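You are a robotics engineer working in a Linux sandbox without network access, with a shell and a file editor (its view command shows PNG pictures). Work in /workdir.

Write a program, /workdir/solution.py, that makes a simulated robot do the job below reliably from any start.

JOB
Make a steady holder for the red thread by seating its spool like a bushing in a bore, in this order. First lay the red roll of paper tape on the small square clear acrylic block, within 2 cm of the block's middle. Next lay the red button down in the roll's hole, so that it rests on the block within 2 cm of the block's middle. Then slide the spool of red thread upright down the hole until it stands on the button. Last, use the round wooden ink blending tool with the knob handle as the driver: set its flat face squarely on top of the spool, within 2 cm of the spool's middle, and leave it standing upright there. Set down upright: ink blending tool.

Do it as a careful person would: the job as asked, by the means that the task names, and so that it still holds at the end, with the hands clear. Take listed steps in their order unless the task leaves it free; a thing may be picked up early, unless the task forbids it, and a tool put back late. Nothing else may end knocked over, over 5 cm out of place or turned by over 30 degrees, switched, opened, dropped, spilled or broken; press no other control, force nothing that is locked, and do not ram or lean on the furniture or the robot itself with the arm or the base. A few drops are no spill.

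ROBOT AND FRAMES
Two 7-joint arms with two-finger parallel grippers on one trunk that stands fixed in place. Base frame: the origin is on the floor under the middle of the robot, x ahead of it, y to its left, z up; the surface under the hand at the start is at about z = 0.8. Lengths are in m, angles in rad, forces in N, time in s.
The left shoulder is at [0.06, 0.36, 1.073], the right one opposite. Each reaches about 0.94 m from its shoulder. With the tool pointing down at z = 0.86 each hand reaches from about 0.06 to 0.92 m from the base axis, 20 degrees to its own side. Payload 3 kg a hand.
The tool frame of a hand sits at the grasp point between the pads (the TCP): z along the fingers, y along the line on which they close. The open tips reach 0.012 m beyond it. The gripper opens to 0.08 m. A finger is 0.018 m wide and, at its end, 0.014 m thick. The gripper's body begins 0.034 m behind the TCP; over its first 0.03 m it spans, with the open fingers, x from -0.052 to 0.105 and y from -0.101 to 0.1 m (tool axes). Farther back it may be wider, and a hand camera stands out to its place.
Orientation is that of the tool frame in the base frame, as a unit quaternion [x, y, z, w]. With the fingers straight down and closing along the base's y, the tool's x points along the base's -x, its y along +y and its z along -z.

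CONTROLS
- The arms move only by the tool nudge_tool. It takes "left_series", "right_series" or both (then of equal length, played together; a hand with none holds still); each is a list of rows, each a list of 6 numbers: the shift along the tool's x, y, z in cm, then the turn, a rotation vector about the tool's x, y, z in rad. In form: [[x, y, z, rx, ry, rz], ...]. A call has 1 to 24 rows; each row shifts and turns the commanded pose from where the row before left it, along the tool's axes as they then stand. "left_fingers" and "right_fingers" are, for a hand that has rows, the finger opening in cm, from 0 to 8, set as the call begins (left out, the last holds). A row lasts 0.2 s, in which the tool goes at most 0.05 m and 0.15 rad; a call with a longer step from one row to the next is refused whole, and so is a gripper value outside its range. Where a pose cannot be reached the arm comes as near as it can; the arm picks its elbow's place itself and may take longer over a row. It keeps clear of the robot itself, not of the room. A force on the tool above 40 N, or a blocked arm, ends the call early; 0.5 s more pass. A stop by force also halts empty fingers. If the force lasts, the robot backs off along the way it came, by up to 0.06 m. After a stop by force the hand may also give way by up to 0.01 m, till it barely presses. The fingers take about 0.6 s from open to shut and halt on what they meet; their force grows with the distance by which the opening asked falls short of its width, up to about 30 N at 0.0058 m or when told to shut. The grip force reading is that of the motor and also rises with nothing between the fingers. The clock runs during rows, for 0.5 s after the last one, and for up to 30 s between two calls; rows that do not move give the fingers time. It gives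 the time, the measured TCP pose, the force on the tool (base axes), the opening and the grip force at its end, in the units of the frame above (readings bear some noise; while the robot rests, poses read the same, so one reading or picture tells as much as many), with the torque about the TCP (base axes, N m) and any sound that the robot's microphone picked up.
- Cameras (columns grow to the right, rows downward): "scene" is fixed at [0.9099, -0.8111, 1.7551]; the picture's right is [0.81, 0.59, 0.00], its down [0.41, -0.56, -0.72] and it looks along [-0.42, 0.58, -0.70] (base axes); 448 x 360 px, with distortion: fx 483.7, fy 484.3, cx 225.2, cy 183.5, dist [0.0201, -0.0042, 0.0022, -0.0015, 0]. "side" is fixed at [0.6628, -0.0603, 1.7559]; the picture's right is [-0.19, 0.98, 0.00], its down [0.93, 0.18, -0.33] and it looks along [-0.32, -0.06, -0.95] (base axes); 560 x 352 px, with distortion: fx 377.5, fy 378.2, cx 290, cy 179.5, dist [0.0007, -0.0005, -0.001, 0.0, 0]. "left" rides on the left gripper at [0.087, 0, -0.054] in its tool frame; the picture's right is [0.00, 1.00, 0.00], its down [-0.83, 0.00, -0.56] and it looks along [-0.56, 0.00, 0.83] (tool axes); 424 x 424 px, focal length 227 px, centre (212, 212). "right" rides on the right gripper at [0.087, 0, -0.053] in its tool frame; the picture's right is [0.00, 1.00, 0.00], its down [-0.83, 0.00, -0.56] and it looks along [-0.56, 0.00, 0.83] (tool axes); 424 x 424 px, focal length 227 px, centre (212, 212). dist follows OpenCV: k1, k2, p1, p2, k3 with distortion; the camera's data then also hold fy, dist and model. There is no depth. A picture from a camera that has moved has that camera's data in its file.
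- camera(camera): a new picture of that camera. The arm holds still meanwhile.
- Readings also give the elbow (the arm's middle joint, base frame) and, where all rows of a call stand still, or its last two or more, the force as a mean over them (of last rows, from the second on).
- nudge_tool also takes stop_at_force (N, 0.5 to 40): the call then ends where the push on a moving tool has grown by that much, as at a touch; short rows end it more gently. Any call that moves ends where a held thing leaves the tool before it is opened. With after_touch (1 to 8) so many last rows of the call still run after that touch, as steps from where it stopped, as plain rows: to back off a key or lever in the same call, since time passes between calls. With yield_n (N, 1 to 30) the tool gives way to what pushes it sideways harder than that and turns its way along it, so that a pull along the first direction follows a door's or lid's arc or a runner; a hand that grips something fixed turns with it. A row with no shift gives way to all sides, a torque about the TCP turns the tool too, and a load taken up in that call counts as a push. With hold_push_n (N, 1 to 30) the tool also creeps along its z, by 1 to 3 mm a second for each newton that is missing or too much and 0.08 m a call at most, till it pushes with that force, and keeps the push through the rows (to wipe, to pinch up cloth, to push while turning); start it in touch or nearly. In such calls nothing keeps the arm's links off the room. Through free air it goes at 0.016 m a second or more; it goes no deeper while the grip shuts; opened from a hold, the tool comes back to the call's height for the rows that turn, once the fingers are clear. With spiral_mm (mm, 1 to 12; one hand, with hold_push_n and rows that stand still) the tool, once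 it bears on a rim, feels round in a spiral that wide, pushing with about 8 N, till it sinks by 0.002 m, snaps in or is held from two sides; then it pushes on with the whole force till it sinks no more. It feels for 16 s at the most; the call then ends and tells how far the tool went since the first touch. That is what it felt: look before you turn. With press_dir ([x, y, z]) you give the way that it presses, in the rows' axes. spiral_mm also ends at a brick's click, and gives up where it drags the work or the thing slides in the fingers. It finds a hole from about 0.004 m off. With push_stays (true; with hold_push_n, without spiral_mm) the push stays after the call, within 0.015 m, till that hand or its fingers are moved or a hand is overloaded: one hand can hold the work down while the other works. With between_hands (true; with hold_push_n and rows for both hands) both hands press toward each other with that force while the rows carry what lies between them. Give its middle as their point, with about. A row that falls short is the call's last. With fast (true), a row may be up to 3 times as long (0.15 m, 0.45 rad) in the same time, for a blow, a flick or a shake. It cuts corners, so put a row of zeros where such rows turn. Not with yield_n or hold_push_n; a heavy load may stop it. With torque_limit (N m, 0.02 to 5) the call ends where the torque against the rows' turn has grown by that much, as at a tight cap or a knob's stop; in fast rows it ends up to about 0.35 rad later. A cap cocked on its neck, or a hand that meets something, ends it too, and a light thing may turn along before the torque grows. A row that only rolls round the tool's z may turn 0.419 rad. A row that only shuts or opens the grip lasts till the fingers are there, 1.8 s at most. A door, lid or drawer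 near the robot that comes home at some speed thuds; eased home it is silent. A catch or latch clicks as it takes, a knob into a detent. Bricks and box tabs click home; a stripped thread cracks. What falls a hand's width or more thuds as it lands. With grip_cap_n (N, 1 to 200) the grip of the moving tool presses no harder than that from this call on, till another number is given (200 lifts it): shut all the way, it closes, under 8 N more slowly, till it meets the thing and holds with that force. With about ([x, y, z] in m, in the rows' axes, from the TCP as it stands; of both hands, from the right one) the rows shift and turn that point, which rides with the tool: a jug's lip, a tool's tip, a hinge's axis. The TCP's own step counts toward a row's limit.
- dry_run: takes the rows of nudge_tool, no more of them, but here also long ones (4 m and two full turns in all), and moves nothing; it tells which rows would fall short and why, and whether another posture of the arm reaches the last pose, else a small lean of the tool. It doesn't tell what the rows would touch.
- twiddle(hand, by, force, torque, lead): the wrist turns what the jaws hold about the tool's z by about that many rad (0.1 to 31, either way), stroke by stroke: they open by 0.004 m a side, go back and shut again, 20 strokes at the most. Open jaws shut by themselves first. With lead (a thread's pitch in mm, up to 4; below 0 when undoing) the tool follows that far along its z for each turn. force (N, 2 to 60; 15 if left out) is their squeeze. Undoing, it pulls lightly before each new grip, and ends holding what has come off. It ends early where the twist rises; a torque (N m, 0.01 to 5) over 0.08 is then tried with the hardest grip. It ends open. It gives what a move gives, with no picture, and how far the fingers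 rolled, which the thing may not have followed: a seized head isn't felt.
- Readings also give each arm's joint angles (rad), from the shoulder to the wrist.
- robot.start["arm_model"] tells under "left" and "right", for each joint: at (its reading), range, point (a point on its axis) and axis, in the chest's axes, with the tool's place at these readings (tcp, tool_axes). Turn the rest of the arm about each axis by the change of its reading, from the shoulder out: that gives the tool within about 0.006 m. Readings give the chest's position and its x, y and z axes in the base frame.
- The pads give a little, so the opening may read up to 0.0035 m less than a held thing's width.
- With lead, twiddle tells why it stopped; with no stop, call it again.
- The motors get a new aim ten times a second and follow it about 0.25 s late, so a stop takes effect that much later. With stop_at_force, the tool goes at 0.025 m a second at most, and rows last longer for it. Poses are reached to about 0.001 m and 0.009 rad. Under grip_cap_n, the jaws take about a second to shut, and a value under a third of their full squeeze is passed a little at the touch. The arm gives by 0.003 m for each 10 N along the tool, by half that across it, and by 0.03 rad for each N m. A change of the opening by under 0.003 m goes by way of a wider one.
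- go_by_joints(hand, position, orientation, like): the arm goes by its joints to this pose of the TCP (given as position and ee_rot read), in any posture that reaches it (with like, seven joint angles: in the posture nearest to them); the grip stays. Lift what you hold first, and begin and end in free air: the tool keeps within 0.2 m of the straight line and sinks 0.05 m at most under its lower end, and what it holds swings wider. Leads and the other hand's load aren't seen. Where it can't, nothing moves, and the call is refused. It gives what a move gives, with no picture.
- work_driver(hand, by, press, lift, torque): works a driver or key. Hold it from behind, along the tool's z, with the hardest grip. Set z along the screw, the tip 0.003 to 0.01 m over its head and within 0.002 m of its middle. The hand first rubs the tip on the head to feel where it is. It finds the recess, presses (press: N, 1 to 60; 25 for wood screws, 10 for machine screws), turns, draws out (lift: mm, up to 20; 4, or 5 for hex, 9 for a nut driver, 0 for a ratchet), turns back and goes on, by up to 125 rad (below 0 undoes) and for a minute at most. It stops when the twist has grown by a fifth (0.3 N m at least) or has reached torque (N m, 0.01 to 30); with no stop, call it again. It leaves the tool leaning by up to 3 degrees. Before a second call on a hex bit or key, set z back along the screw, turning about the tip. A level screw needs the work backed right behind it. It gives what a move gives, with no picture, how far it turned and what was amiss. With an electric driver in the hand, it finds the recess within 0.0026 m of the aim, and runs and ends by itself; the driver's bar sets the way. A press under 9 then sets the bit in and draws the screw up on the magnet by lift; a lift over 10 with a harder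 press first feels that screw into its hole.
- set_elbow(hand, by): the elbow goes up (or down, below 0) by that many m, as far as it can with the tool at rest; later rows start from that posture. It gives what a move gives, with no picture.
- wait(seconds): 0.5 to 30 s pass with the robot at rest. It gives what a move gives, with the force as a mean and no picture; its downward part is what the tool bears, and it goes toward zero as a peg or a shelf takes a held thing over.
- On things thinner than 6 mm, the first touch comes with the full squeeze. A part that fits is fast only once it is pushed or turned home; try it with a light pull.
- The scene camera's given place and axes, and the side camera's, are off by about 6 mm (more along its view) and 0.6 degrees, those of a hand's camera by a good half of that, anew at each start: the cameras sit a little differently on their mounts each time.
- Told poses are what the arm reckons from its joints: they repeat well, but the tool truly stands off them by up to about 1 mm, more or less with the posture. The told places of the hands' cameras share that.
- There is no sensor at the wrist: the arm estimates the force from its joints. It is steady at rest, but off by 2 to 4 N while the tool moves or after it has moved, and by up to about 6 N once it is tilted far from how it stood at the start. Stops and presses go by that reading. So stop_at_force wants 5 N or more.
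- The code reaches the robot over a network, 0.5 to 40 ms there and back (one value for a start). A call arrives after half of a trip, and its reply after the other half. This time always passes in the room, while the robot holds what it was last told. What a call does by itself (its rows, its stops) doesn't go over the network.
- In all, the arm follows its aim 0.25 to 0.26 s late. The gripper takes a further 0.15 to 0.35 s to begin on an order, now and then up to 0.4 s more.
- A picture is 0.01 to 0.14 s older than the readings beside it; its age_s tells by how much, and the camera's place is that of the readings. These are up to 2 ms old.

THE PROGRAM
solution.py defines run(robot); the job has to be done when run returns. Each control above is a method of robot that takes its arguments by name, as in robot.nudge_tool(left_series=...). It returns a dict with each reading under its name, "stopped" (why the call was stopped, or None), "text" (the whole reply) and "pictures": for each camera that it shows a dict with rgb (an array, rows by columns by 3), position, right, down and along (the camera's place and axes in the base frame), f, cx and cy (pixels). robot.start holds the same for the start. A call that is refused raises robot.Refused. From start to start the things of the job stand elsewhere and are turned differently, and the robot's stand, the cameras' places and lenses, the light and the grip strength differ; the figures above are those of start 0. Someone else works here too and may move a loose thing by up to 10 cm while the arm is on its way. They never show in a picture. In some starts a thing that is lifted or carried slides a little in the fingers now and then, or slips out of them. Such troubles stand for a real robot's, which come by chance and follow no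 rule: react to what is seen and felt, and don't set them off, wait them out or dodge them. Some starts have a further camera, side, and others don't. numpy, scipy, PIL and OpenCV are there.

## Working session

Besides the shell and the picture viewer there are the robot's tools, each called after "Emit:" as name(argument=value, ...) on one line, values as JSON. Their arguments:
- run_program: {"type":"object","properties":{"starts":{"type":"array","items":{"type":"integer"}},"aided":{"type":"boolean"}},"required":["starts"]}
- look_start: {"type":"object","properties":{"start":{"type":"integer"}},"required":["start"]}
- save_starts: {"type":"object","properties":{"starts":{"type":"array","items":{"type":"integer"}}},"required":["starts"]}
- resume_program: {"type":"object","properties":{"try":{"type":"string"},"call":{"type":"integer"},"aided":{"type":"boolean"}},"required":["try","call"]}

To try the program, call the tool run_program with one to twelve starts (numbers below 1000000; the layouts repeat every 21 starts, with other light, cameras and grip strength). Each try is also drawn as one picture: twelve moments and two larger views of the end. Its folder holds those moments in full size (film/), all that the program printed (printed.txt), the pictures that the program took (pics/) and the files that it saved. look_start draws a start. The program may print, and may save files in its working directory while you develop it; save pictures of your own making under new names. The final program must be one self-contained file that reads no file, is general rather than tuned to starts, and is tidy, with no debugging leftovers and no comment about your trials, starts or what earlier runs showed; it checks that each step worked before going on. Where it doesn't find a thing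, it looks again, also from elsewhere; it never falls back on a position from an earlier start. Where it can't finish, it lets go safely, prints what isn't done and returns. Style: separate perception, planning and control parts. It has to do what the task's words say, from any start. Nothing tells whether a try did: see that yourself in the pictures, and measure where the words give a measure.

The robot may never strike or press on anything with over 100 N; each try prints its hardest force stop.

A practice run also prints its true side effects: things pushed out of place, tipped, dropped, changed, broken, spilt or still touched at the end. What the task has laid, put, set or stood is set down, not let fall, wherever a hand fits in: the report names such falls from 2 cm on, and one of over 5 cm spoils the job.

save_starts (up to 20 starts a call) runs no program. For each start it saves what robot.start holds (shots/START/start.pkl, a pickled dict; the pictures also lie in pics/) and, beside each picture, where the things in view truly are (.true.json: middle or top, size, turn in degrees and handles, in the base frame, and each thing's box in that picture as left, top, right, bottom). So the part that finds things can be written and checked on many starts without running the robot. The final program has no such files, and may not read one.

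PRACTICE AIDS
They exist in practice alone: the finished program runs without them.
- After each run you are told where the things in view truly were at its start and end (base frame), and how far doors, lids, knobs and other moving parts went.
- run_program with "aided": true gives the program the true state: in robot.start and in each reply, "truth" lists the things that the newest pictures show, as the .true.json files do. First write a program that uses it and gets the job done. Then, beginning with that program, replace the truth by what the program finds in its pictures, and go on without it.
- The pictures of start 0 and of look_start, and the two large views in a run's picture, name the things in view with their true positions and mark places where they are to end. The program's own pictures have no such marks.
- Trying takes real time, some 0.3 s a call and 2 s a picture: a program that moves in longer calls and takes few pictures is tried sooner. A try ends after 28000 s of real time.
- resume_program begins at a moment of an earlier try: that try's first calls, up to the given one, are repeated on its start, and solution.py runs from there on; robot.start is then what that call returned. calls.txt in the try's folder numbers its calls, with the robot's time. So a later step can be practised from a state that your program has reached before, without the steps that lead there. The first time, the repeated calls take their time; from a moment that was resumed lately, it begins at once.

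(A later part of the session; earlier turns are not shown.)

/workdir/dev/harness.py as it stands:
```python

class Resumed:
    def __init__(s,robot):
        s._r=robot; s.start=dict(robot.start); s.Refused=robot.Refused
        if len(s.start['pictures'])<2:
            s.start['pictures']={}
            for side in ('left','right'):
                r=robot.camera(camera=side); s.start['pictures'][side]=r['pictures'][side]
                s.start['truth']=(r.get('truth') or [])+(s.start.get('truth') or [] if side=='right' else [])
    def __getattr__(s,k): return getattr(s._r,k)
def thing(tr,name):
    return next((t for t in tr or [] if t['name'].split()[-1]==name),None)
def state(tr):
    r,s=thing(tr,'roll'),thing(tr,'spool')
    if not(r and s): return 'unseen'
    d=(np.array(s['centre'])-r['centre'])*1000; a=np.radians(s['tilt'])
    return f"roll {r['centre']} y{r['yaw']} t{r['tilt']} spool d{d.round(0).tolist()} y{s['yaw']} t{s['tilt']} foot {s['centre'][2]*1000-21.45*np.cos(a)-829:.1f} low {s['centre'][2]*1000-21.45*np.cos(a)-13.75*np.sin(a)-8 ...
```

```bash
cd /workdir; wc -l src/*; cat src/00_head* src/10_things*; cat dev/build.sh; cat dev/x.sh
```

```text
   49 src/00_head.py
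  148 src/10_things.py
  481 src/20_perception.py
  328 src/30_planning.py
  164 src/40_control.py
  320 src/50_bench.py
  222 src/60_job.py
  101 src/90_debug.py
 1813 total
"""Build a thread holder: tape roll on the acrylic block, button in its hole, spool, blending tool.

Parts: the things (known shapes), perception (pictures to places), planning (places to hand poses),
control (hand poses to robot calls) and the job (the steps, their checks and their retries).
Lengths are in m, angles in rad and forces in N, all in the base frame unless said otherwise.
"""
from contextlib import suppress
from dataclasses import dataclass, field, replace
from functools import cached_property
from itertools import chain, product

import cv2
import numpy as np
from scipy.optimize import least_squares
from scipy.spatial.transform import Rotation

MM = 0.001
AXES = np.eye(3)
UP = AXES[2]
TABLE_Z = 0.8
WORK_AREA = ((0.15, 1.0), (-0.6, 0.6))  # x and y limits within which things are looked for


class Trouble(Exception):
    """A step cannot be finished."""


class OutOfReach(Trouble):
    """An arm has come only near to the pose to which it was to go."""

    def __init__(self, side, pose):
        super().__init__(f"the {side} arm cannot reach {pose.position.round(3)}")
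        self.side, self.pose = side, pose


class Slipped(Trouble):
    """A load has left the fingers; body is where it would have been had it stayed."""

    def __init__(self, body):
        super().__init__(f"the {body.shape.name} slipped out of the fingers")
        self.body = body


class Misplaced(Trouble):
    """A thing is not where its step was to leave it."""

    def __init__(self, shape, complaint):
        super().__init__(f"the {shape.name} {complaint}")
        self.shape = shape


# =====================================================================================
# The things
# =====================================================================================

# Colours as (green / red, blue / red, brightness against the table).
TABLE = (0.87, 0.70, 1.0)
TAPE = (0.41, 0.44, 1.05)
TAPE_SIDE = (0.48, 0.45, 0.62)
CARDBOARD = (0.76, 0.58, 0.8)
HOLLOW = (0.84, 0.68, 0.48)
RED = (0.33, 0.28, 0.8)
WHITE = (0.99, 0.99, 1.3)
WOOD = (0.80, 0.57, 1.0)
FOAM = (0.91, 0.81, 0.6)


@dataclass(frozen=True)
class Shape:
    """A solid of revolution.

    The outline runs from the middle of the foot out, up and in to the middle of the top. Each
    entry is a point (radius, height) in mm and the colour of the band that leads to it.
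    """
    name: str
    outline: tuple
    grip_height: float  # of the TCP over the foot
    grip_width: float   # what the gripper reads when it holds the thing there
    least_score: float  # a match below this is not the thing
    droop: float = None  # of its axis when it lies on its side; None if it does not tip over

    @property
    def tall(self):
        return self.droop is not None

    @property
    def radius(self):
        return MM * max(radius for radius, _, _ in self.outline)

    @property
    def height(self):
        return MM * max(height for _, height, _ in self.outline)


ROLL = Shape("tape roll", (
    (0, 0, None), (13.4, 0, HOLLOW), (15.5, 0, CARDBOARD), (20.8, 0, TAPE), (20.8, 15, TAPE_SIDE),
    (15.5, 15, TAPE), (13.4, 15, CARDBOARD), (0, 15, HOLLOW)),
    grip_height=18 * MM, grip_width=40 * MM, least_score=0.72)
BUTTON = Shape("red button", (
    (0, 0, None), (10.2, 0, RED), (10.2, 3, RED), (0, 3, RED)),
    grip_height=13.8 * MM, grip_width=20.5 * MM, least_score=0.72)
SPOOL = Shape("thread spool", (
    (0, 0, None), (2.7, 0, HOLLOW), (13.8, 0, WHITE), (13.8, 4.3, WHITE), (12, 6.7, WHITE), (12, 35.9, RED),
    (13.8, 38.3, WHITE), (13.8, 42.6, WHITE), (2.7, 42.6, WHITE), (0, 42.6, HOLLOW)),
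    grip_height=41 * MM, grip_width=27 * MM, least_score=0.72, droop=0.0)
TOOL = Shape("blending tool", (
    (0, 0, None), (15.8, 0, FOAM), (15.8, 9.4, FOAM), (15.5, 13.5, WOOD), (6, 16.5, WOOD), (5.2, 27, WOOD),
    (7.6, 39.5, WOOD), (10.3, 50.5, WOOD), (8.5, 61.5, WOOD), (3, 65, WOOD), (0, 65, WOOD)),
    grip_height=54 * MM, grip_width=19 * MM, least_score=0.6, droop=0.15)

SHAPES = (ROLL, BUTTON, SPOOL, TOOL)  # as they are stacked
BLOCK_SIDE = 48 * MM
BLOCK_HEIGHT = 10 * MM
CIRCLE = np.array([(np.cos(angle), np.sin(angle)) for angle in np.radians(np.arange(0, 360, 9))])


@dataclass(frozen=True)
class Body:
    """A shape somewhere: the middle of its foot and the way from there to its top."""
    shape: Shape
    foot: np.ndarray
    axis: np.ndarray = field(default_factory=UP.copy)
    score: float = 0.0  # how well it matched the picture in which it was found

    def point(self, height):
        return self.foot + height * self.axis

    def ring(self, radius, height):
        """Points on a circle round the axis."""
        return self.point(height) + radius * CIRCLE @ self.across

    @property
    def across(self):
        """Two unit vectors square to the axis."""
        return np.linalg.svd(self.axis[None])[2][1:]

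    @property
    def middle(self):
        return self.point(self.shape.height / 2)

    @property
    def top(self):
        return self.point(self.shape.height)

    @property
    def tilt(self):
        """The rotation vector that takes the vertical to its axis."""
        sideways = np.cross(UP, self.axis)
        size = np.linalg.norm(sideways)
        return sideways * np.arctan2(size, self.axis[2]) / max(size, 1e-9)

    @property
    def slant(self):
        return float(np.linalg.norm(self.tilt))

    @property
    def lying(self):
        return self.slant > 0.8

    @property
    def ground(self):
        """The height of its lowest point."""
        spread = np.hypot(*self.axis[:2])
        return min(self.point(MM * height)[2] - MM * radius * spread for radius, height, _ in self.shape.outline)

    def moved(self, shift):
        return replace(self, foot=self.foot + shift)

    def turned(self, turn):
        """Turned round its middle by a rotation vector."""
        axis = Rotation.from_rotvec(turn).apply(self.axis)
        return replace(self, foot=self.middle - axis * self.shape.height / 2, axis=axis)


def resting(shape, lying):
    """The ways in which a shape may rest on the table, with its middle over the origin."""
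    if not lying:
        return [Body(shape, TABLE_Z * UP)]
    if not shape.tall:
        return []
    body = Body(shape, np.zeros(3), np.array([np.cos(shape.droop), 0.0, -np.sin(shape.droop)]))
    body = body.moved(at_height(-body.middle, TABLE_Z - body.ground))
    return [body.turned(angle * UP) for angle in np.radians(np.arange(0, 360 if shape.droop else 180, 30))]


def gap(a, b):
    """Level distance between two points."""
    return float(np.hypot(a[0] - b[0], a[1] - b[1]))


def level(angle):
    """The level unit vector of a compass angle."""
    return np.array([np.cos(angle), np.sin(angle), 0.0])


def at_height(point, z):
    return np.array([point[0], point[1], z])
#!/bin/bash
cd /workdir/src
if [ "$1" = final ]; then cat [0-8]*.py > ../solution.py; else cat [0-9]*.py $1 > ../solution.py; fi
python3 -m py_compile ../solution.py && wc -l ../solution.py
#!/bin/bash
cd /workdir; cat src/[0-8]*.py dev/base.py dev/ins.py dev/harness.py dev/$1 > solution.py; python3 -m py_compile solution.py
```

```bash
cd /workdir; cat src/60_job*
```

```text
# =====================================================================================
# The job
# =====================================================================================

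MOST_TROUBLES = 14
MOST_CORRECTIONS = 12
CENTRED = 0.45 * MM      # how far the spool may be off the middle of the hole by the arm's reckoning
SEEN_CENTRED = 0.9 * MM  # and by a picture
ON_PLACE = 12 * MM       # how far a thing may be off the middle of what it stands on


@dataclass(frozen=True)
class Step:
    """act brings a thing to its place; check raises Misplaced unless it is there."""
    shape: Shape
    words: str
    act: callable
    check: callable


class Job:
    """The four steps, and what to do when one of them goes wrong."""

    def __init__(self, robot):
        self.bench = Bench(robot)
        self.steps = (Step(ROLL, "lay the tape roll on the block", self.lay_roll, self.check_roll),
                      Step(BUTTON, "lay the red button in the roll's hole", self.lay_button, self.check_button),
                      Step(SPOOL, "slide the spool into the roll's hole", self.seat_spool, self.check_spool),
                      Step(TOOL, "stand the blending tool on the spool", self.stand_tool, self.check_tool))
        self.acted = 0    # how many steps have been carried out
        self.checked = 0  # how many of them have been seen to hold
        self.spool_gap = None  # between the spool's foot and the button

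    # ----- shared by the steps -----

    def placed(self, shape):
        """A thing that an earlier step has placed."""
        if shape not in self.bench.things:
            raise Misplaced(shape, "has gone from its place")
        return self.bench.things[shape]

    def make_room(self, shape):
        """Set aside what belongs above a thing but is already on or beside the block."""
        bench = self.bench
        for later in reversed(SHAPES[SHAPES.index(shape) + 1:]):
            body = bench.things.get(later)
            if body is not None and gap(body.foot, bench.block) < BLOCK_SIDE and bench.confirm(body)[0] is not None:
                bench.set_aside(later)

    def views_of(self, arm, place, point):
        """Views of the point to which a load is to go, taken one by one as they are needed."""
        for pose in aiming_vantages(arm.reach, point, place, arm.load, self.bench.others(arm.load.shape)):
            yield self.bench.look_from(arm, pose)

    def fetch_for(self, shape, support_shape):
        """Bring a thing beside its support and see that again; gives the arm, its pose there and the support."""
        bench = self.bench
        self.make_room(shape)
        arm, place = bench.fetch(shape, self.placed(support_shape).top)
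        known, base = self.placed(support_shape), [self.placed(ROLL)] if support_shape is SPOOL else []
        for view in self.views_of(arm, place, known.top):
            support = fit(view, known, 10, bench.others(support_shape), base)
            if support.score >= support_shape.least_score:
                bench.note(support)
                return arm, place, support
        raise Misplaced(support_shape, "is no longer in its place")

    def inspect(self, shape, foot):
        """Measure a thing that should stand on a point; gives it and the views."""
        body, views = self.bench.confirm(self.bench.things.get(shape, Body(shape, foot)))
        if body is None:
            raise Misplaced(shape, "does not stand where it was set")
        if gap(body.foot, foot) > ON_PLACE or body.slant > 2 * UPRIGHT:
            raise Misplaced(shape, "is off its place")
        return body, views

    # ----- the steps -----

    def lay_roll(self):
        bench = self.bench
        block = bench.find_block()
        self.make_room(ROLL)
        arm, place = bench.fetch(ROLL, block)
        views = self.views_of(arm, place, block)
        if not any(found.score > 0.6 for view in views for found in search_blocks(view, block, 15 * MM)):
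            raise Trouble("the block is no longer in its place")
        bench.release(arm, bench.set_down(arm, place, block))

    def check_roll(self):
        roll = self.inspect(ROLL, self.bench.block)[0]
        if abs(roll.foot[2] - self.bench.block[2]) > 6 * MM:
            raise Misplaced(ROLL, "does not have the block under it")

    def lay_button(self):
        """The fingers do not fit into the hole, so the button is let go with their tips at its rim."""
        arm, place, roll = self.fetch_for(BUTTON, ROLL)
        over_tips = tip_depth(place.lean) + (place.axes @ arm.load.foot)[2]
        self.bench.bring(arm, place, roll.top + UP * (over_tips + 1.5 * MM))
        self.bench.let_go(arm, BUTTON)

    def check_button(self):
        """The button is glossy, so a highlight may hide its colour in any one view."""
        bench = self.bench
        roll = self.placed(ROLL)
        arm = bench.arm_to_see(roll.top, exactly=True)
        pose = overhead_vantage(arm.reach, roll.top, arm.aim.heading, bench.safe_height(arm))
        views = (bench.look_from(arm, pose.moved(aside * pose.axes[:, 1])) for aside in (0.0, 25 * MM, -25 * MM))
        button = Body(BUTTON, roll.foot, score=1.0)
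        if not any(button_in_hole(view, fit(view, roll, others=[button])) for view in views):
            bench.lose(button)
            raise Misplaced(BUTTON, "does not lie flat in the roll's hole")
        bench.note(button)

    def seat_spool(self):
        """Lower the spool as far as it goes without force, and anew while it is off the middle."""
        bench = self.bench
        arm, place, roll = self.fetch_for(SPOOL, ROLL)
        bench.set_down(arm, place, roll.top)
        for _ in range(MOST_CORRECTIONS):
            if arm.carried[0].foot[2] < roll.top[2] - 8 * MM:
                break
            if gap(arm.carried[0].foot, roll.top) < CENTRED:
                seen, spool = fit_landed(arm.look(), roll, bench.others(ROLL))
                if gap(spool.foot, seen.top) < SEEN_CENTRED and spool.slant < 2 * UPRIGHT:
                    break
                arm.take(spool.moved(roll.foot - seen.foot))
                if spool.slant >= 2 * UPRIGHT:
                    place = squared(place, arm.load)
                    bench.set_down(arm, place, roll.top, 4 * MM)
                    continue
            arm.hop(SETTLE_GAIN * at_height(roll.top - arm.carried[0].foot, 0.0))
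        if gap(arm.carried[0].foot, roll.top) > SEEN_CENTRED:
            raise Trouble("the spool could not be centred on the roll's hole")
        bench.release(arm, arm.carried[0])

    def check_spool(self):
        bench = self.bench
        spool, views = self.inspect(SPOOL, self.placed(ROLL).top)
        roll, spool = fit_stack(views, self.placed(ROLL), spool)
        bench.note(roll)
        bench.note(spool)
        if gap(spool.foot, roll.foot) > 1.2 * MM or spool.slant > UPRIGHT:
            raise Misplaced(SPOOL, "does not stand upright in the middle of the roll's hole")
        self.spool_gap = spool.foot[2] - roll.foot[2] - BUTTON.height - 2 * CONTACT_GAP

    def stand_tool(self):
        arm, place, spool = self.fetch_for(TOOL, SPOOL)
        self.bench.release(arm, self.bench.set_down(arm, place, spool.top))

    def check_tool(self):
        top = self.placed(SPOOL).top
        try:
            tool = self.inspect(TOOL, top)[0]
        except Misplaced:
            self.check_spool()  # it may have tipped under the tool
            raise
        if abs(tool.foot[2] - top[2]) > 5 * MM:
            raise Misplaced(TOOL, "does not have the spool under it")

    # ----- running them -----

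    def go_on(self):
        while self.checked < len(self.steps):
            step = self.steps[self.checked]
            if self.acted == self.checked:
                step.act()
                self.acted += 1
            step.check()
            self.checked += 1

    def take_stock(self, trouble):
        """A step whose check has failed is done again; one that is only in doubt is checked again."""
        if isinstance(trouble, OutOfReach):
            self.bench.reaches[trouble.side].setbacks.append(trouble.pose)
        if isinstance(trouble, Slipped):
            self.bench.lose(trouble.body)
        if isinstance(trouble, Misplaced):
            index = SHAPES.index(trouble.shape)
            if index == self.checked:
                self.acted = index
            self.checked = index

    def work(self):
        for _ in range(MOST_TROUBLES):
            try:
                self.bench.put_back()
                if not self.bench.surveys:
                    self.bench.survey(0, (ROLL, SPOOL, TOOL, BUTTON), block=True)
                return self.go_on()
            except Trouble as trouble:
                print("Trouble:", trouble)
                self.take_stock(trouble)

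    def withdraw(self):
        """Set down whatever is still held and take both hands clear."""
        for action in (self.bench.put_back, self.bench.park):
            try:
                action()
            except Trouble as trouble:
                print("Trouble:", trouble)

    def report(self):
        missing = [step.words for step in self.steps[self.checked:]]
        if self.checked > 2 and self.spool_gap > 3 * MM:
            missing.insert(0, f"the spool does not stand on the button: it stopped in the roll's hole "
                              f"about {self.spool_gap / MM:.0f} mm above it and was not forced")
        for words in missing:
            print("Not done:", words)
        if not missing:
            print("The thread holder is built.")


def run(robot):
    job = Job(robot)
    try:
        job.work()
    except Exception as error:  # whatever went wrong, the hands have to let go and clear
        print("Giving up:", repr(error))
    job.withdraw()
    job.report()
```

```bash
cd /workdir; cat src/30_planning* src/40_control*
```

```text
# =====================================================================================
# Planning
# =====================================================================================

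FINGERS_DOWN = Rotation.from_quat([0, 1, 0, 0])
WRIST_BEHIND_TCP = 0.207
WRIST_OFFSET = 0.088
WRIST_REACH = (0.235, 0.708)  # nearest and farthest from the shoulder, with a margin
TURN_RANGE = (-1.8, 3.35)     # that the last joint allows, counted from the arm's own direction
TURN_STEP = 0.13              # per row
FINGERTIP = 12.6 * MM         # beyond the TCP
FINGER_WIDTH = 18 * MM
FINGER_ROOM = 16 * MM         # opening beyond a thing's width when taking it or letting it go
LEANS = (0.0, 0.25, 0.42, 0.6)
LOOK_DISTANCE = 85 * MM       # from the TCP to the top of what is looked at
CAMERA_PLACE = np.array([87, 0, -54]) * MM  # in the tool frame
UNDER_CAMERA = 82 * MM        # along the tool's x
CARRY_GAP = 30 * MM           # over the table and its low clutter; a load is kept low in case it slips
PASSING_GAP = 18 * MM         # from the things of the job; more than a load can slide in the fingers


@dataclass(frozen=True)
class Pose:
    """A pose of the TCP.

    The camera looks along the compass angle heading, lean raises its side of the hand, and bank
    tips the hand sideways.
    """
    position: np.ndarray
    heading: float
    lean: float = 0.0
    bank: float = 0.0

    @property
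    def axes(self):
        return (FINGERS_DOWN * Rotation.from_euler("ZYX", [-self.heading, self.lean, self.bank])).as_matrix()

    def facing(self, axes):
        """With other tool axes; the heading changes by less than half a turn."""
        back, lean, bank = (FINGERS_DOWN.inv() * Rotation.from_matrix(axes)).as_euler("ZYX")
        turn = (np.pi - back - self.heading) % (2 * np.pi) - np.pi
        return Pose(self.position, self.heading + turn, lean, bank)

    def turned(self, turn):
        return self.facing(Rotation.from_rotvec(turn).as_matrix() @ self.axes)

    def moved(self, shift):
        return replace(self, position=self.position + shift)

    def at_least(self, z):
        return replace(self, position=at_height(self.position, max(z, self.position[2])))


@dataclass(frozen=True)
class Reach:
    """Where an arm can go. spin is the way, +1 or -1, in which its last joint turns farther."""
    shoulder: np.ndarray
    spin: float
    setbacks: list = field(default_factory=list)  # poses in which the arm has failed

    def bearing(self, point):
        return float(np.arctan2(point[1] - self.shoulder[1], point[0] - self.shoulder[0]))

    def heading(self, point, turn):
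        return self.bearing(point) + self.spin * turn

    def headings(self, point):
        return self.heading(point, np.radians(np.arange(-90, 181, 15)))

    def stretch(self, pose):
        """The distance from the shoulder to the wrist."""
        along = pose.axes[:, 2]
        flange = pose.position - WRIST_BEHIND_TCP * along - self.shoulder
        outward = flange - (flange @ along) * along
        return float(np.linalg.norm(flange - WRIST_OFFSET * outward / np.linalg.norm(outward)))

    def margin(self, pose):
        """How far a pose lies within reach; below zero it does not."""
        if not TURN_RANGE[0] <= self.spin * (pose.heading - self.bearing(pose.position)) <= TURN_RANGE[1]:
            return -1.0
        return min(self.stretch(pose) - WRIST_REACH[0], WRIST_REACH[1] - self.stretch(pose))

    def doubt(self, pose):
        """The cost of trying again where the arm has failed, higher for the same heading."""
        return sum(4 if abs(pose.heading - failed.heading) < 0.2 else 1 for failed in self.setbacks
                   if gap(pose.position, failed.position) < 30 * MM)

    def path(self, start, goal, step):
        """Poses from start to goal that swing round the shoulder and keep within the arm's length."""
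        first, last = (np.array([gap(pose.position, self.shoulder), self.bearing(pose.position), pose.position[2],
                                 pose.heading, pose.lean, pose.bank]) for pose in (start, goal))
        longest = max(WRIST_REACH[1], self.stretch(start), self.stretch(goal))

        def between(radius, bearing, z, *angles):
            pose = Pose(at_height(self.shoulder + radius * level(bearing), z), *angles)
            return pose.moved(-level(bearing) * max(0.0, self.stretch(pose) - longest))

        count = int(max(1, np.ceil(np.linalg.norm(goal.position - start.position) / step),
                        np.ceil(np.linalg.norm((last - first)[3:]) / TURN_STEP)))
        while True:
            poses = [between(*values) for values in np.linspace(first, last, count + 1)]
            if np.linalg.norm(np.diff([pose.position for pose in poses], axis=0), axis=1).max() < 1.05 * step:
                return poses[1:]
            count += 1


def vantage(point, heading, lean=0.0, ahead=0.0, distance=LOOK_DISTANCE):
    """The pose from which a point lies at (ahead, 0, distance) in the tool frame."""
    pose = Pose(point, heading, lean)
    return pose.moved(-pose.axes @ np.array([ahead, 0.0, distance]))


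def vantages(reach, point, heading, lean, ahead, distance, lowest):
    """The reachable vantages on a point, from the given heading and all others."""
    poses = (vantage(point, option, lean, ahead, distance).at_least(lowest)
             for option in [heading, *reach.headings(point)])
    return [pose for pose in poses if reach.margin(pose) > 0]


def survey_vantages(reach, point, heading, lowest, distance=LOOK_DISTANCE):
    """Up to three reachable poses that show a point aslant and from well apart, the handiest first."""
    options = []
    for lean, ahead in product((0.0, -0.3, 0.4), (0.0, -50 * MM, -90 * MM, UNDER_CAMERA)):
        for pose in vantages(reach, point, heading, lean, ahead, distance + max(0.0, -ahead) / 2, lowest):
            ray = pose.position + pose.axes @ CAMERA_PLACE - point
            ray /= np.linalg.norm(ray)
            too_steep = max(0.0, 0.4 - np.arccos(ray[2]))
            cost = 0.3 * abs(pose.heading - heading) + 3 * abs(lean) + 15 * abs(ahead) + 10 * too_steep
            options.append((cost, pose, ray))
    poses = []
    while options and len(poses) < 3:
        _, pose, taken = min(options, key=lambda option: option[0])
        poses.append(pose)
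        apart = [np.arccos(min(1.0, ray @ taken)) for _, _, ray in options]
        options = [(cost + 8 * max(0.0, 0.72 - angle), pose, ray)
                   for (cost, pose, ray), angle in zip(options, apart) if angle > 0.45]
    return poses


def overhead_vantage(reach, point, heading, lowest):
    """A reachable pose with the camera straight over a point."""
    for lean in LEANS:
        poses = vantages(reach, point, heading, lean, CAMERA_PLACE[0] - 0.14 * np.tan(lean), LOOK_DISTANCE, lowest)
        if poses:
            return min(poses, key=lambda pose: abs(pose.heading - heading))
    raise Trouble(f"no camera can be brought over {point.round(3)}")


def aiming_vantages(reach, point, place, load, obstacles):
    """Poses beside a point from which it shows past a load: a low one, then higher ones."""
    poses = []
    for higher in (0.0, 35 * MM, 70 * MM):
        options = [lowest_pass(replace(place, position=point + aside * level(place.heading)), load, obstacles)
                   .moved(higher * UP) for aside in (60 * MM, 45 * MM, 25 * MM, 0.0)]
        poses += [pose for pose in options if reach.margin(pose) > 0][:1]
    return poses


def calibration_tour(reach, body, lowest):
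    """Reachable poses that show a thing from many sides and in many parts of the picture."""
    tour = [vantage(body.top, reach.heading(body.foot, turn), 0.0, ahead, LOOK_DISTANCE + higher).at_least(lowest)
            for turn, ahead, higher in ((3.0, -0.05, 0), (2.2, 0.07, 0), (1.5, 0, 0.05), (0.6, 0.07, 0),
                                        (-0.4, -0.06, 0), (-1.5, 0, 0))]
    return [pose for pose in tour if reach.margin(pose) > 0]


def tip_depth(lean):
    """How far the fingertips' lowest edge is under the TCP."""
    return FINGERTIP * np.cos(lean) + FINGER_WIDTH / 2 * abs(np.sin(lean))


def grip_pose(body, heading, lean):
    """The pose in which a standing thing is gripped; the fingertips end as low at any lean."""
    return Pose(body.point(body.shape.grip_height + tip_depth(lean) - FINGERTIP), heading, lean).turned(body.tilt)


def squared(pose, load):
    """The pose turned so that a load, given in the tool frame, stands upright."""
    return pose.turned(-replace(load, axis=pose.axes @ load.axis).tilt)


def hand_points(pose, opening, load=None):
    """Points on the fingers, under the palm and round the foot of a load (given in the tool frame)."""
    points = [(x, side * (opening / 2 + out), z) for side in (-1, 1) for x in (-9 * MM, 0, 9 * MM)
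              for z, widest in ((FINGERTIP, 14 * MM), (0, 17 * MM), (-17 * MM, 28 * MM))
              for out in np.linspace(0, widest, 4)]
    points += product(np.linspace(-0.052, 0.105, 17), np.linspace(-0.1, 0.1, 21), [-34 * MM])
    if load is not None:
        points += list(load.ring(load.shape.radius, 0.0))
    return pose.position + np.array(points) @ pose.axes.T


def clearance(points, obstacles):
    """The least distance from points, come down from above, to the given bodies."""
    least = 1.0
    for body in obstacles:
        spread = np.hypot(*body.axis[:2])
        for radius, height, _ in body.shape.outline:
            centre = body.point(MM * height)
            beside = np.hypot(*(points - centre)[:, :2].T) - MM * radius
            above = points[:, 2] - centre[2] - MM * radius * spread
            least = min(least, np.maximum(beside, above).min())
    return float(least)


def lowest_pass(pose, load, obstacles):
    """The pose at the least height at which the hand and its load are clear of everything."""
    points = hand_points(pose, load.shape.grip_width, load)
    rise = TABLE_Z + CARRY_GAP - points[:, 2].min()
    while clearance(points + rise * UP, obstacles) < PASSING_GAP:
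        rise += 3 * MM
    return pose.moved(rise * UP)


def carry_route(reach, start, goal, load, obstacles):
    """Waypoints that keep a load low and lift it over what is in the way."""
    poses = [lowest_pass(pose, load, obstacles) for pose in [start, *reach.path(start, goal, 14 * MM)]]
    heights = [pose.position[2] for pose in poses]
    floor = min(start.position[2], goal.position[2])
    route = [pose.at_least(max(floor, *heights[max(0, index - 1):index + 2])) for index, pose in enumerate(poses)]
    return route + [goal]


def clutter_under(pose, opening, clutter):
    """The area in cm2 of unknown things at or just beside the places of the fingertips."""
    local = (clutter - pose.position) @ Pose(pose.position, pose.heading).axes
    under = (np.abs(local[:, 0]) < 13 * MM) & (np.abs(local[:, 1]) < opening / 2 + 19 * MM)
    return 0.04 * under.sum()


def best_grip(reach, body, lean, obstacles, clutter=None, near=None):
    """(cost, pose) of the best heading in which to hold a standing thing, or (inf, None)."""
    opening = body.shape.grip_width + FINGER_ROOM
    best = (np.inf, None)
    for heading in reach.headings(body.foot):
        pose = grip_pose(body, heading, lean)
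        margin = min(reach.margin(pose), reach.margin(pose.moved(0.08 * UP)))
        room = clearance(hand_points(pose, opening), obstacles) if margin > 0 else -1
        if room > 1 * MM:
            cost = (0.2 * abs(heading - (reach.bearing(body.foot) if near is None else near)) + reach.doubt(pose)
                    + max(0, 15 * MM - room) / (3 * MM) + max(0, 30 * MM - margin) / (30 * MM))
            if clutter is not None and body.shape.grip_height < 30 * MM:
                cost += 3 * np.sqrt(clutter_under(pose, opening, clutter))
            best = min(best, (cost, pose), key=lambda option: option[0])
    return best


@dataclass(frozen=True)
class Transfer:
    """Which arm takes a thing in which pose, and in which pose it sets it down."""
    side: str
    pick: Pose
    place: Pose
    foot: np.ndarray  # where the thing is then to stand


def plan_transfer(reaches, body, foot, obstacles, favourite=None, clutter=None):
    """The easiest way to bring a standing thing's foot to a new place, or None."""
    plans = []
    for side, reach in reaches.items():
        for lean in LEANS:
            pick_lean = 0.0 if body.shape is BUTTON and lean < 0.5 else lean  # a button falls flat by itself
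            pick_cost, pick = best_grip(reach, body, pick_lean, obstacles, clutter)
            place_cost, place = best_grip(reach, Body(body.shape, foot), lean, obstacles,
                                          near=reach.heading(foot, np.pi / 2))
            if pick and place:
                cost = pick_cost + place_cost + 6 * lean + 0.3 * (side != favourite)
                plans.append((cost, Transfer(side, pick, place, foot)))
    return min(plans, key=lambda plan: plan[0], default=(0, None))[1]


def relay_spots(reaches, shape, foot, spots, obstacles):
    """The spots from which a thing can be brought on to foot."""
    return (spot for spot in spots if plan_transfer(reaches, Body(shape, spot), foot, obstacles))


def side_grips(reach, body, obstacles):
    """Reachable grips on a lying thing that have its top toward the camera, the most useful first."""
    ends = [body] if body.shape.droop else [body, body.turned(np.pi * UP)]
    for lean, lying, turns in product((-0.26, -0.1, 0.05), ends, (0, -1, 1)):
        heading = np.arctan2(-lying.axis[1], -lying.axis[0]) + 2 * np.pi * turns
        lowest = body.ground + tip_depth(lean) + 1.2 * MM
        pose = Pose(lying.point(body.shape.grip_height), heading, lean).at_least(lowest)
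        room = clearance(hand_points(pose, body.shape.grip_width + FINGER_ROOM), obstacles)
        if min(reach.margin(pose), reach.margin(pose.moved(0.08 * UP))) > 0 and room > 1 * MM:
            yield pose, lying


def plan_righting(reaches, body, spots, obstacles):
    """A transfer that tips a lying thing up onto one of the spots, and the body as it is taken."""
    lean = max(lean for lean in np.arange(0.8, 1.26, 0.05)
               if hand_points(Pose(body.shape.grip_height * UP, 0.0, lean), 0.0)[:, 2].min() > 10 * MM)
    plans = []
    for side, reach in reaches.items():
        for (pick, lying), spot, turn in product(list(side_grips(reach, body, obstacles))[:1], spots, (2.8, 2.4, 2.0)):
            place = Pose(spot + body.shape.grip_height * UP, reach.heading(spot, turn), lean)
            room = clearance(hand_points(place, body.shape.grip_width + FINGER_ROOM), obstacles)
            if min(reach.margin(place), reach.margin(place.moved(0.08 * UP))) > 0 and room > 10 * MM:
                plans.append((pick.lean, Transfer(side, pick, place, spot), lying))
    return min(plans, key=lambda plan: plan[0], default=(0, None, None))[1:]


def free_spots(home, taken):
    """Places on the table clear of the taken points: a thing's home, then places between the arms."""
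    spots = [np.array([x, y, TABLE_Z]) for x in (0.42, 0.48, 0.36) for y in (0.0, 0.08, -0.08, 0.16, -0.16)]
    return [spot for spot in [home, *spots] if spot is not None
            and all(gap(spot, point) > (40 * MM if spot is home else 70 * MM) for point in taken)]


def survey_stations(side, round_):
    """Poses from which one hand's camera sees its half of the table; each round differs."""
    sign = 1 if side == "left" else -1
    rounds = ([(x, 0.2, 1.08, 0.0) for x in (0.36, 0.52, 0.68)],
              [(0.40, 0.16, 1.03, -0.6), (0.42, 0.38, 1.03, 0.0), (0.62, 0.36, 1.03, 0.0), (0.66, 0.16, 1.03, -0.6)],
              [(0.36, 0.24, 1.14, 0.5), (0.55, 0.17, 1.14, -0.9), (0.72, 0.22, 1.14, 0.0)])
    return [Pose(np.array([x, sign * y, z]), sign * heading, 0.15) for x, y, z, heading in rounds[round_]]


def easy_pose(side):
    """High in front of the shoulder, where the arm has room to change its posture."""
    return Pose(np.array([0.5, 0.3 if side == "left" else -0.3, 1.1]), 0.0)


def parking_pose(side):
    sign = 1 if side == "left" else -1
    return Pose(np.array([0.33, sign * 0.62, 1.12]), sign * 0.6)


# =====================================================================================
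# Control
# =====================================================================================

FAST_STEP = 45 * MM   # per row of 0.2 s
CARRY_STEP = 16 * MM
TOUCH_FORCE = 6.0
WIDE_OPEN = 80 * MM
MOST_ROWS = 24
MOST_ROLL = 1.8    # of the third joint
DWELL_ROWS = 3     # for the arm to come to rest
SETTLE_GAIN = 0.7  # each stop scatters a little, so an error is not taken out in full


def row(start, end):
    """The step from one pose to the next as the robot takes it: in the tool's axes, in cm and rad."""
    turn = Rotation.from_matrix(start.axes.T @ end.axes).as_rotvec()
    return [*map(float, 100 * (end.position - start.position) @ start.axes), *map(float, turn)]


class Arm:
    """One arm with its gripper and camera. It keeps track of the pose that it was last told."""

    def __init__(self, robot, side):
        self.robot, self.side = robot, side
        self.readings = start = robot.start
        model = start["arm_model"][side]
        shoulder = np.array(start["chest position"]) + np.array(model["point"][1]) @ np.array(start["chest axes"])
        self.reach = Reach(shoulder, float(np.sign(np.dot(model["axis"][6], model["tool_axes"][2]))))
        self.aim = Pose(self.tcp, 0.0)
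        self.adopt_pose()
        self.camera = Camera(start["pictures"][side], self.tcp, self.axes)
        self.load = None  # the held body, in the tool frame

    @property
    def tcp(self):
        return np.array(self.readings[self.side + "_position"])

    @property
    def axes(self):
        return Rotation.from_quat(self.readings[self.side + "_ee_rot"]).as_matrix()

    @property
    def opening(self):
        return self.readings[self.side + "_width"]

    @property
    def wound_up(self):
        """Whether the upper arm has rolled so far that the arm can no longer follow everywhere."""
        return abs(self.readings[self.side + "_joint angles"][2]) > MOST_ROLL

    @property
    def carried(self):
        """The held body in the base frame, as a list of one or none."""
        if self.load is None:
            return []
        return [replace(self.load, foot=self.tcp + self.axes @ self.load.foot, axis=self.axes @ self.load.axis)]

    def take(self, body):
        self.load = replace(body, foot=(body.foot - self.tcp) @ self.axes, axis=body.axis @ self.axes)

    def adopt_pose(self):
        """Take the measured pose as the aim, as the robot does when it is stopped."""
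        self.aim = replace(self.aim, position=self.tcp).facing(self.axes)

    def play(self, poses, opening=None, **options):
        """Go through the poses, one a row; gives the reason if the robot stopped early."""
        for first in range(0, len(poses), MOST_ROWS):
            part = poses[first:first + MOST_ROWS]
            orders = {self.side + "_series": [row(*pair) for pair in zip([self.aim, *part], part)]}
            if opening is not None:
                orders[self.side + "_fingers"] = float(np.clip(100 * opening, 0, 8))
            try:
                self.readings = self.robot.nudge_tool(**orders, **options)
            except self.robot.Refused as refusal:
                raise Trouble(f"the robot refused a move ({refusal})") from refusal
            self.aim = part[-1]
            if self.readings["stopped"]:
                self.adopt_pose()
                return self.readings["stopped"]
        return None

    def move(self, *waypoints, opening=None):
        """Go through poses in free air."""
        goal = waypoints[-1]
        for _ in range(3):
            step = FAST_STEP if self.load is None else CARRY_STEP
            legs = zip([self.aim, *waypoints], waypoints)
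            poses = [pose for start, end in legs for pose in self.reach.path(start, end, step)]
            stopped = self.play(poses + [goal] * DWELL_ROWS, opening)
            turn = Rotation.from_matrix(goal.axes.T @ self.axes).magnitude()
            if not stopped and np.linalg.norm(self.tcp - goal.position) < 4 * MM and turn < 0.025:
                return self.check_load()
            self.adopt_pose()
            self.check_load()
            if stopped:
                raise Trouble(f"the {self.side} arm was stopped ({stopped})")
            waypoints = [goal]
        raise OutOfReach(self.side, goal)

    def travel(self, goal, height, opening=None):
        """Go to a pose by way of a safe height of the TCP."""
        if self.aim.position[2] < height - 2 * MM:
            self.move(self.aim.at_least(height))
        self.move(goal.at_least(height), opening=opening)
        if goal.position[2] < height:
            self.move(goal)

    def unwind(self):
        """Take up the posture nearest to that of the start, with the hand coming back to where it is."""
        with suppress(self.robot.Refused):
            self.readings = self.robot.go_by_joints(hand=self.side, position=self.tcp.tolist(),
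                                                    orientation=list(self.readings[self.side + "_ee_rot"]),
                                                    like=list(self.robot.start[self.side + "_joint angles"]))
            self.adopt_pose()

    def settle(self, position, local=np.zeros(3), within=0.4 * MM):
        """Take out the last level error of a point that is fixed in the tool frame."""
        for _ in range(4):
            error = at_height(position - self.tcp - self.axes @ local, 0.0)
            if np.linalg.norm(error) < within:
                break
            self.play([self.aim.moved(SETTLE_GAIN * error)] * (1 + DWELL_ROWS))

    def lower(self, height, beyond, step):
        """Go straight down to a height of the TCP and at most beyond it; True if a touch stopped the hand.

        The force reading is rough, so a touch that comes early counts only if it comes twice.
        """
        while True:
            start, before = self.aim, self.tcp[2]
            goal = start.moved((height - beyond - before) * UP)
            stopped = self.play(self.reach.path(start, goal, step), stop_at_force=TOUCH_FORCE)
            if stopped and "on the row's line" in stopped:
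                self.aim = replace(start, position=at_height(start.position, self.tcp[2]))
            self.check_load()
            if not stopped or self.tcp[2] < height + 1.5 * MM or self.tcp[2] > before - 1 * MM:
                return bool(stopped)

    def touch_down(self, height):
        """Lower the load till it stands, which it should with the TCP at about a height."""
        if not self.lower(height, beyond=20 * MM, step=1.2 * MM):
            raise Trouble(f"nothing was under the {self.load.shape.name}")

    def hop(self, shift):
        """Lift the load off what it stands on and set it down again a little aside."""
        height, lifted = self.tcp[2], self.aim.moved(2.5 * MM * UP)
        self.play([lifted] * 2 + [lifted.moved(shift)] * DWELL_ROWS)
        self.touch_down(height)

    def set_opening(self, opening):
        """Move the fingers; False if a force on the hand stopped them."""
        return not self.play([self.aim], opening)

    def check_load(self):
        if self.load is not None and self.opening < self.load.shape.grip_width - 12 * MM:
            body, self.load = self.carried[0], None
            raise Slipped(body)

    def look(self):
        picture = self.robot.camera(camera=self.side)["pictures"][self.side]
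        return View(np.asarray(picture["rgb"]), self.camera, self.tcp, self.axes, self.opening, self.carried)
```

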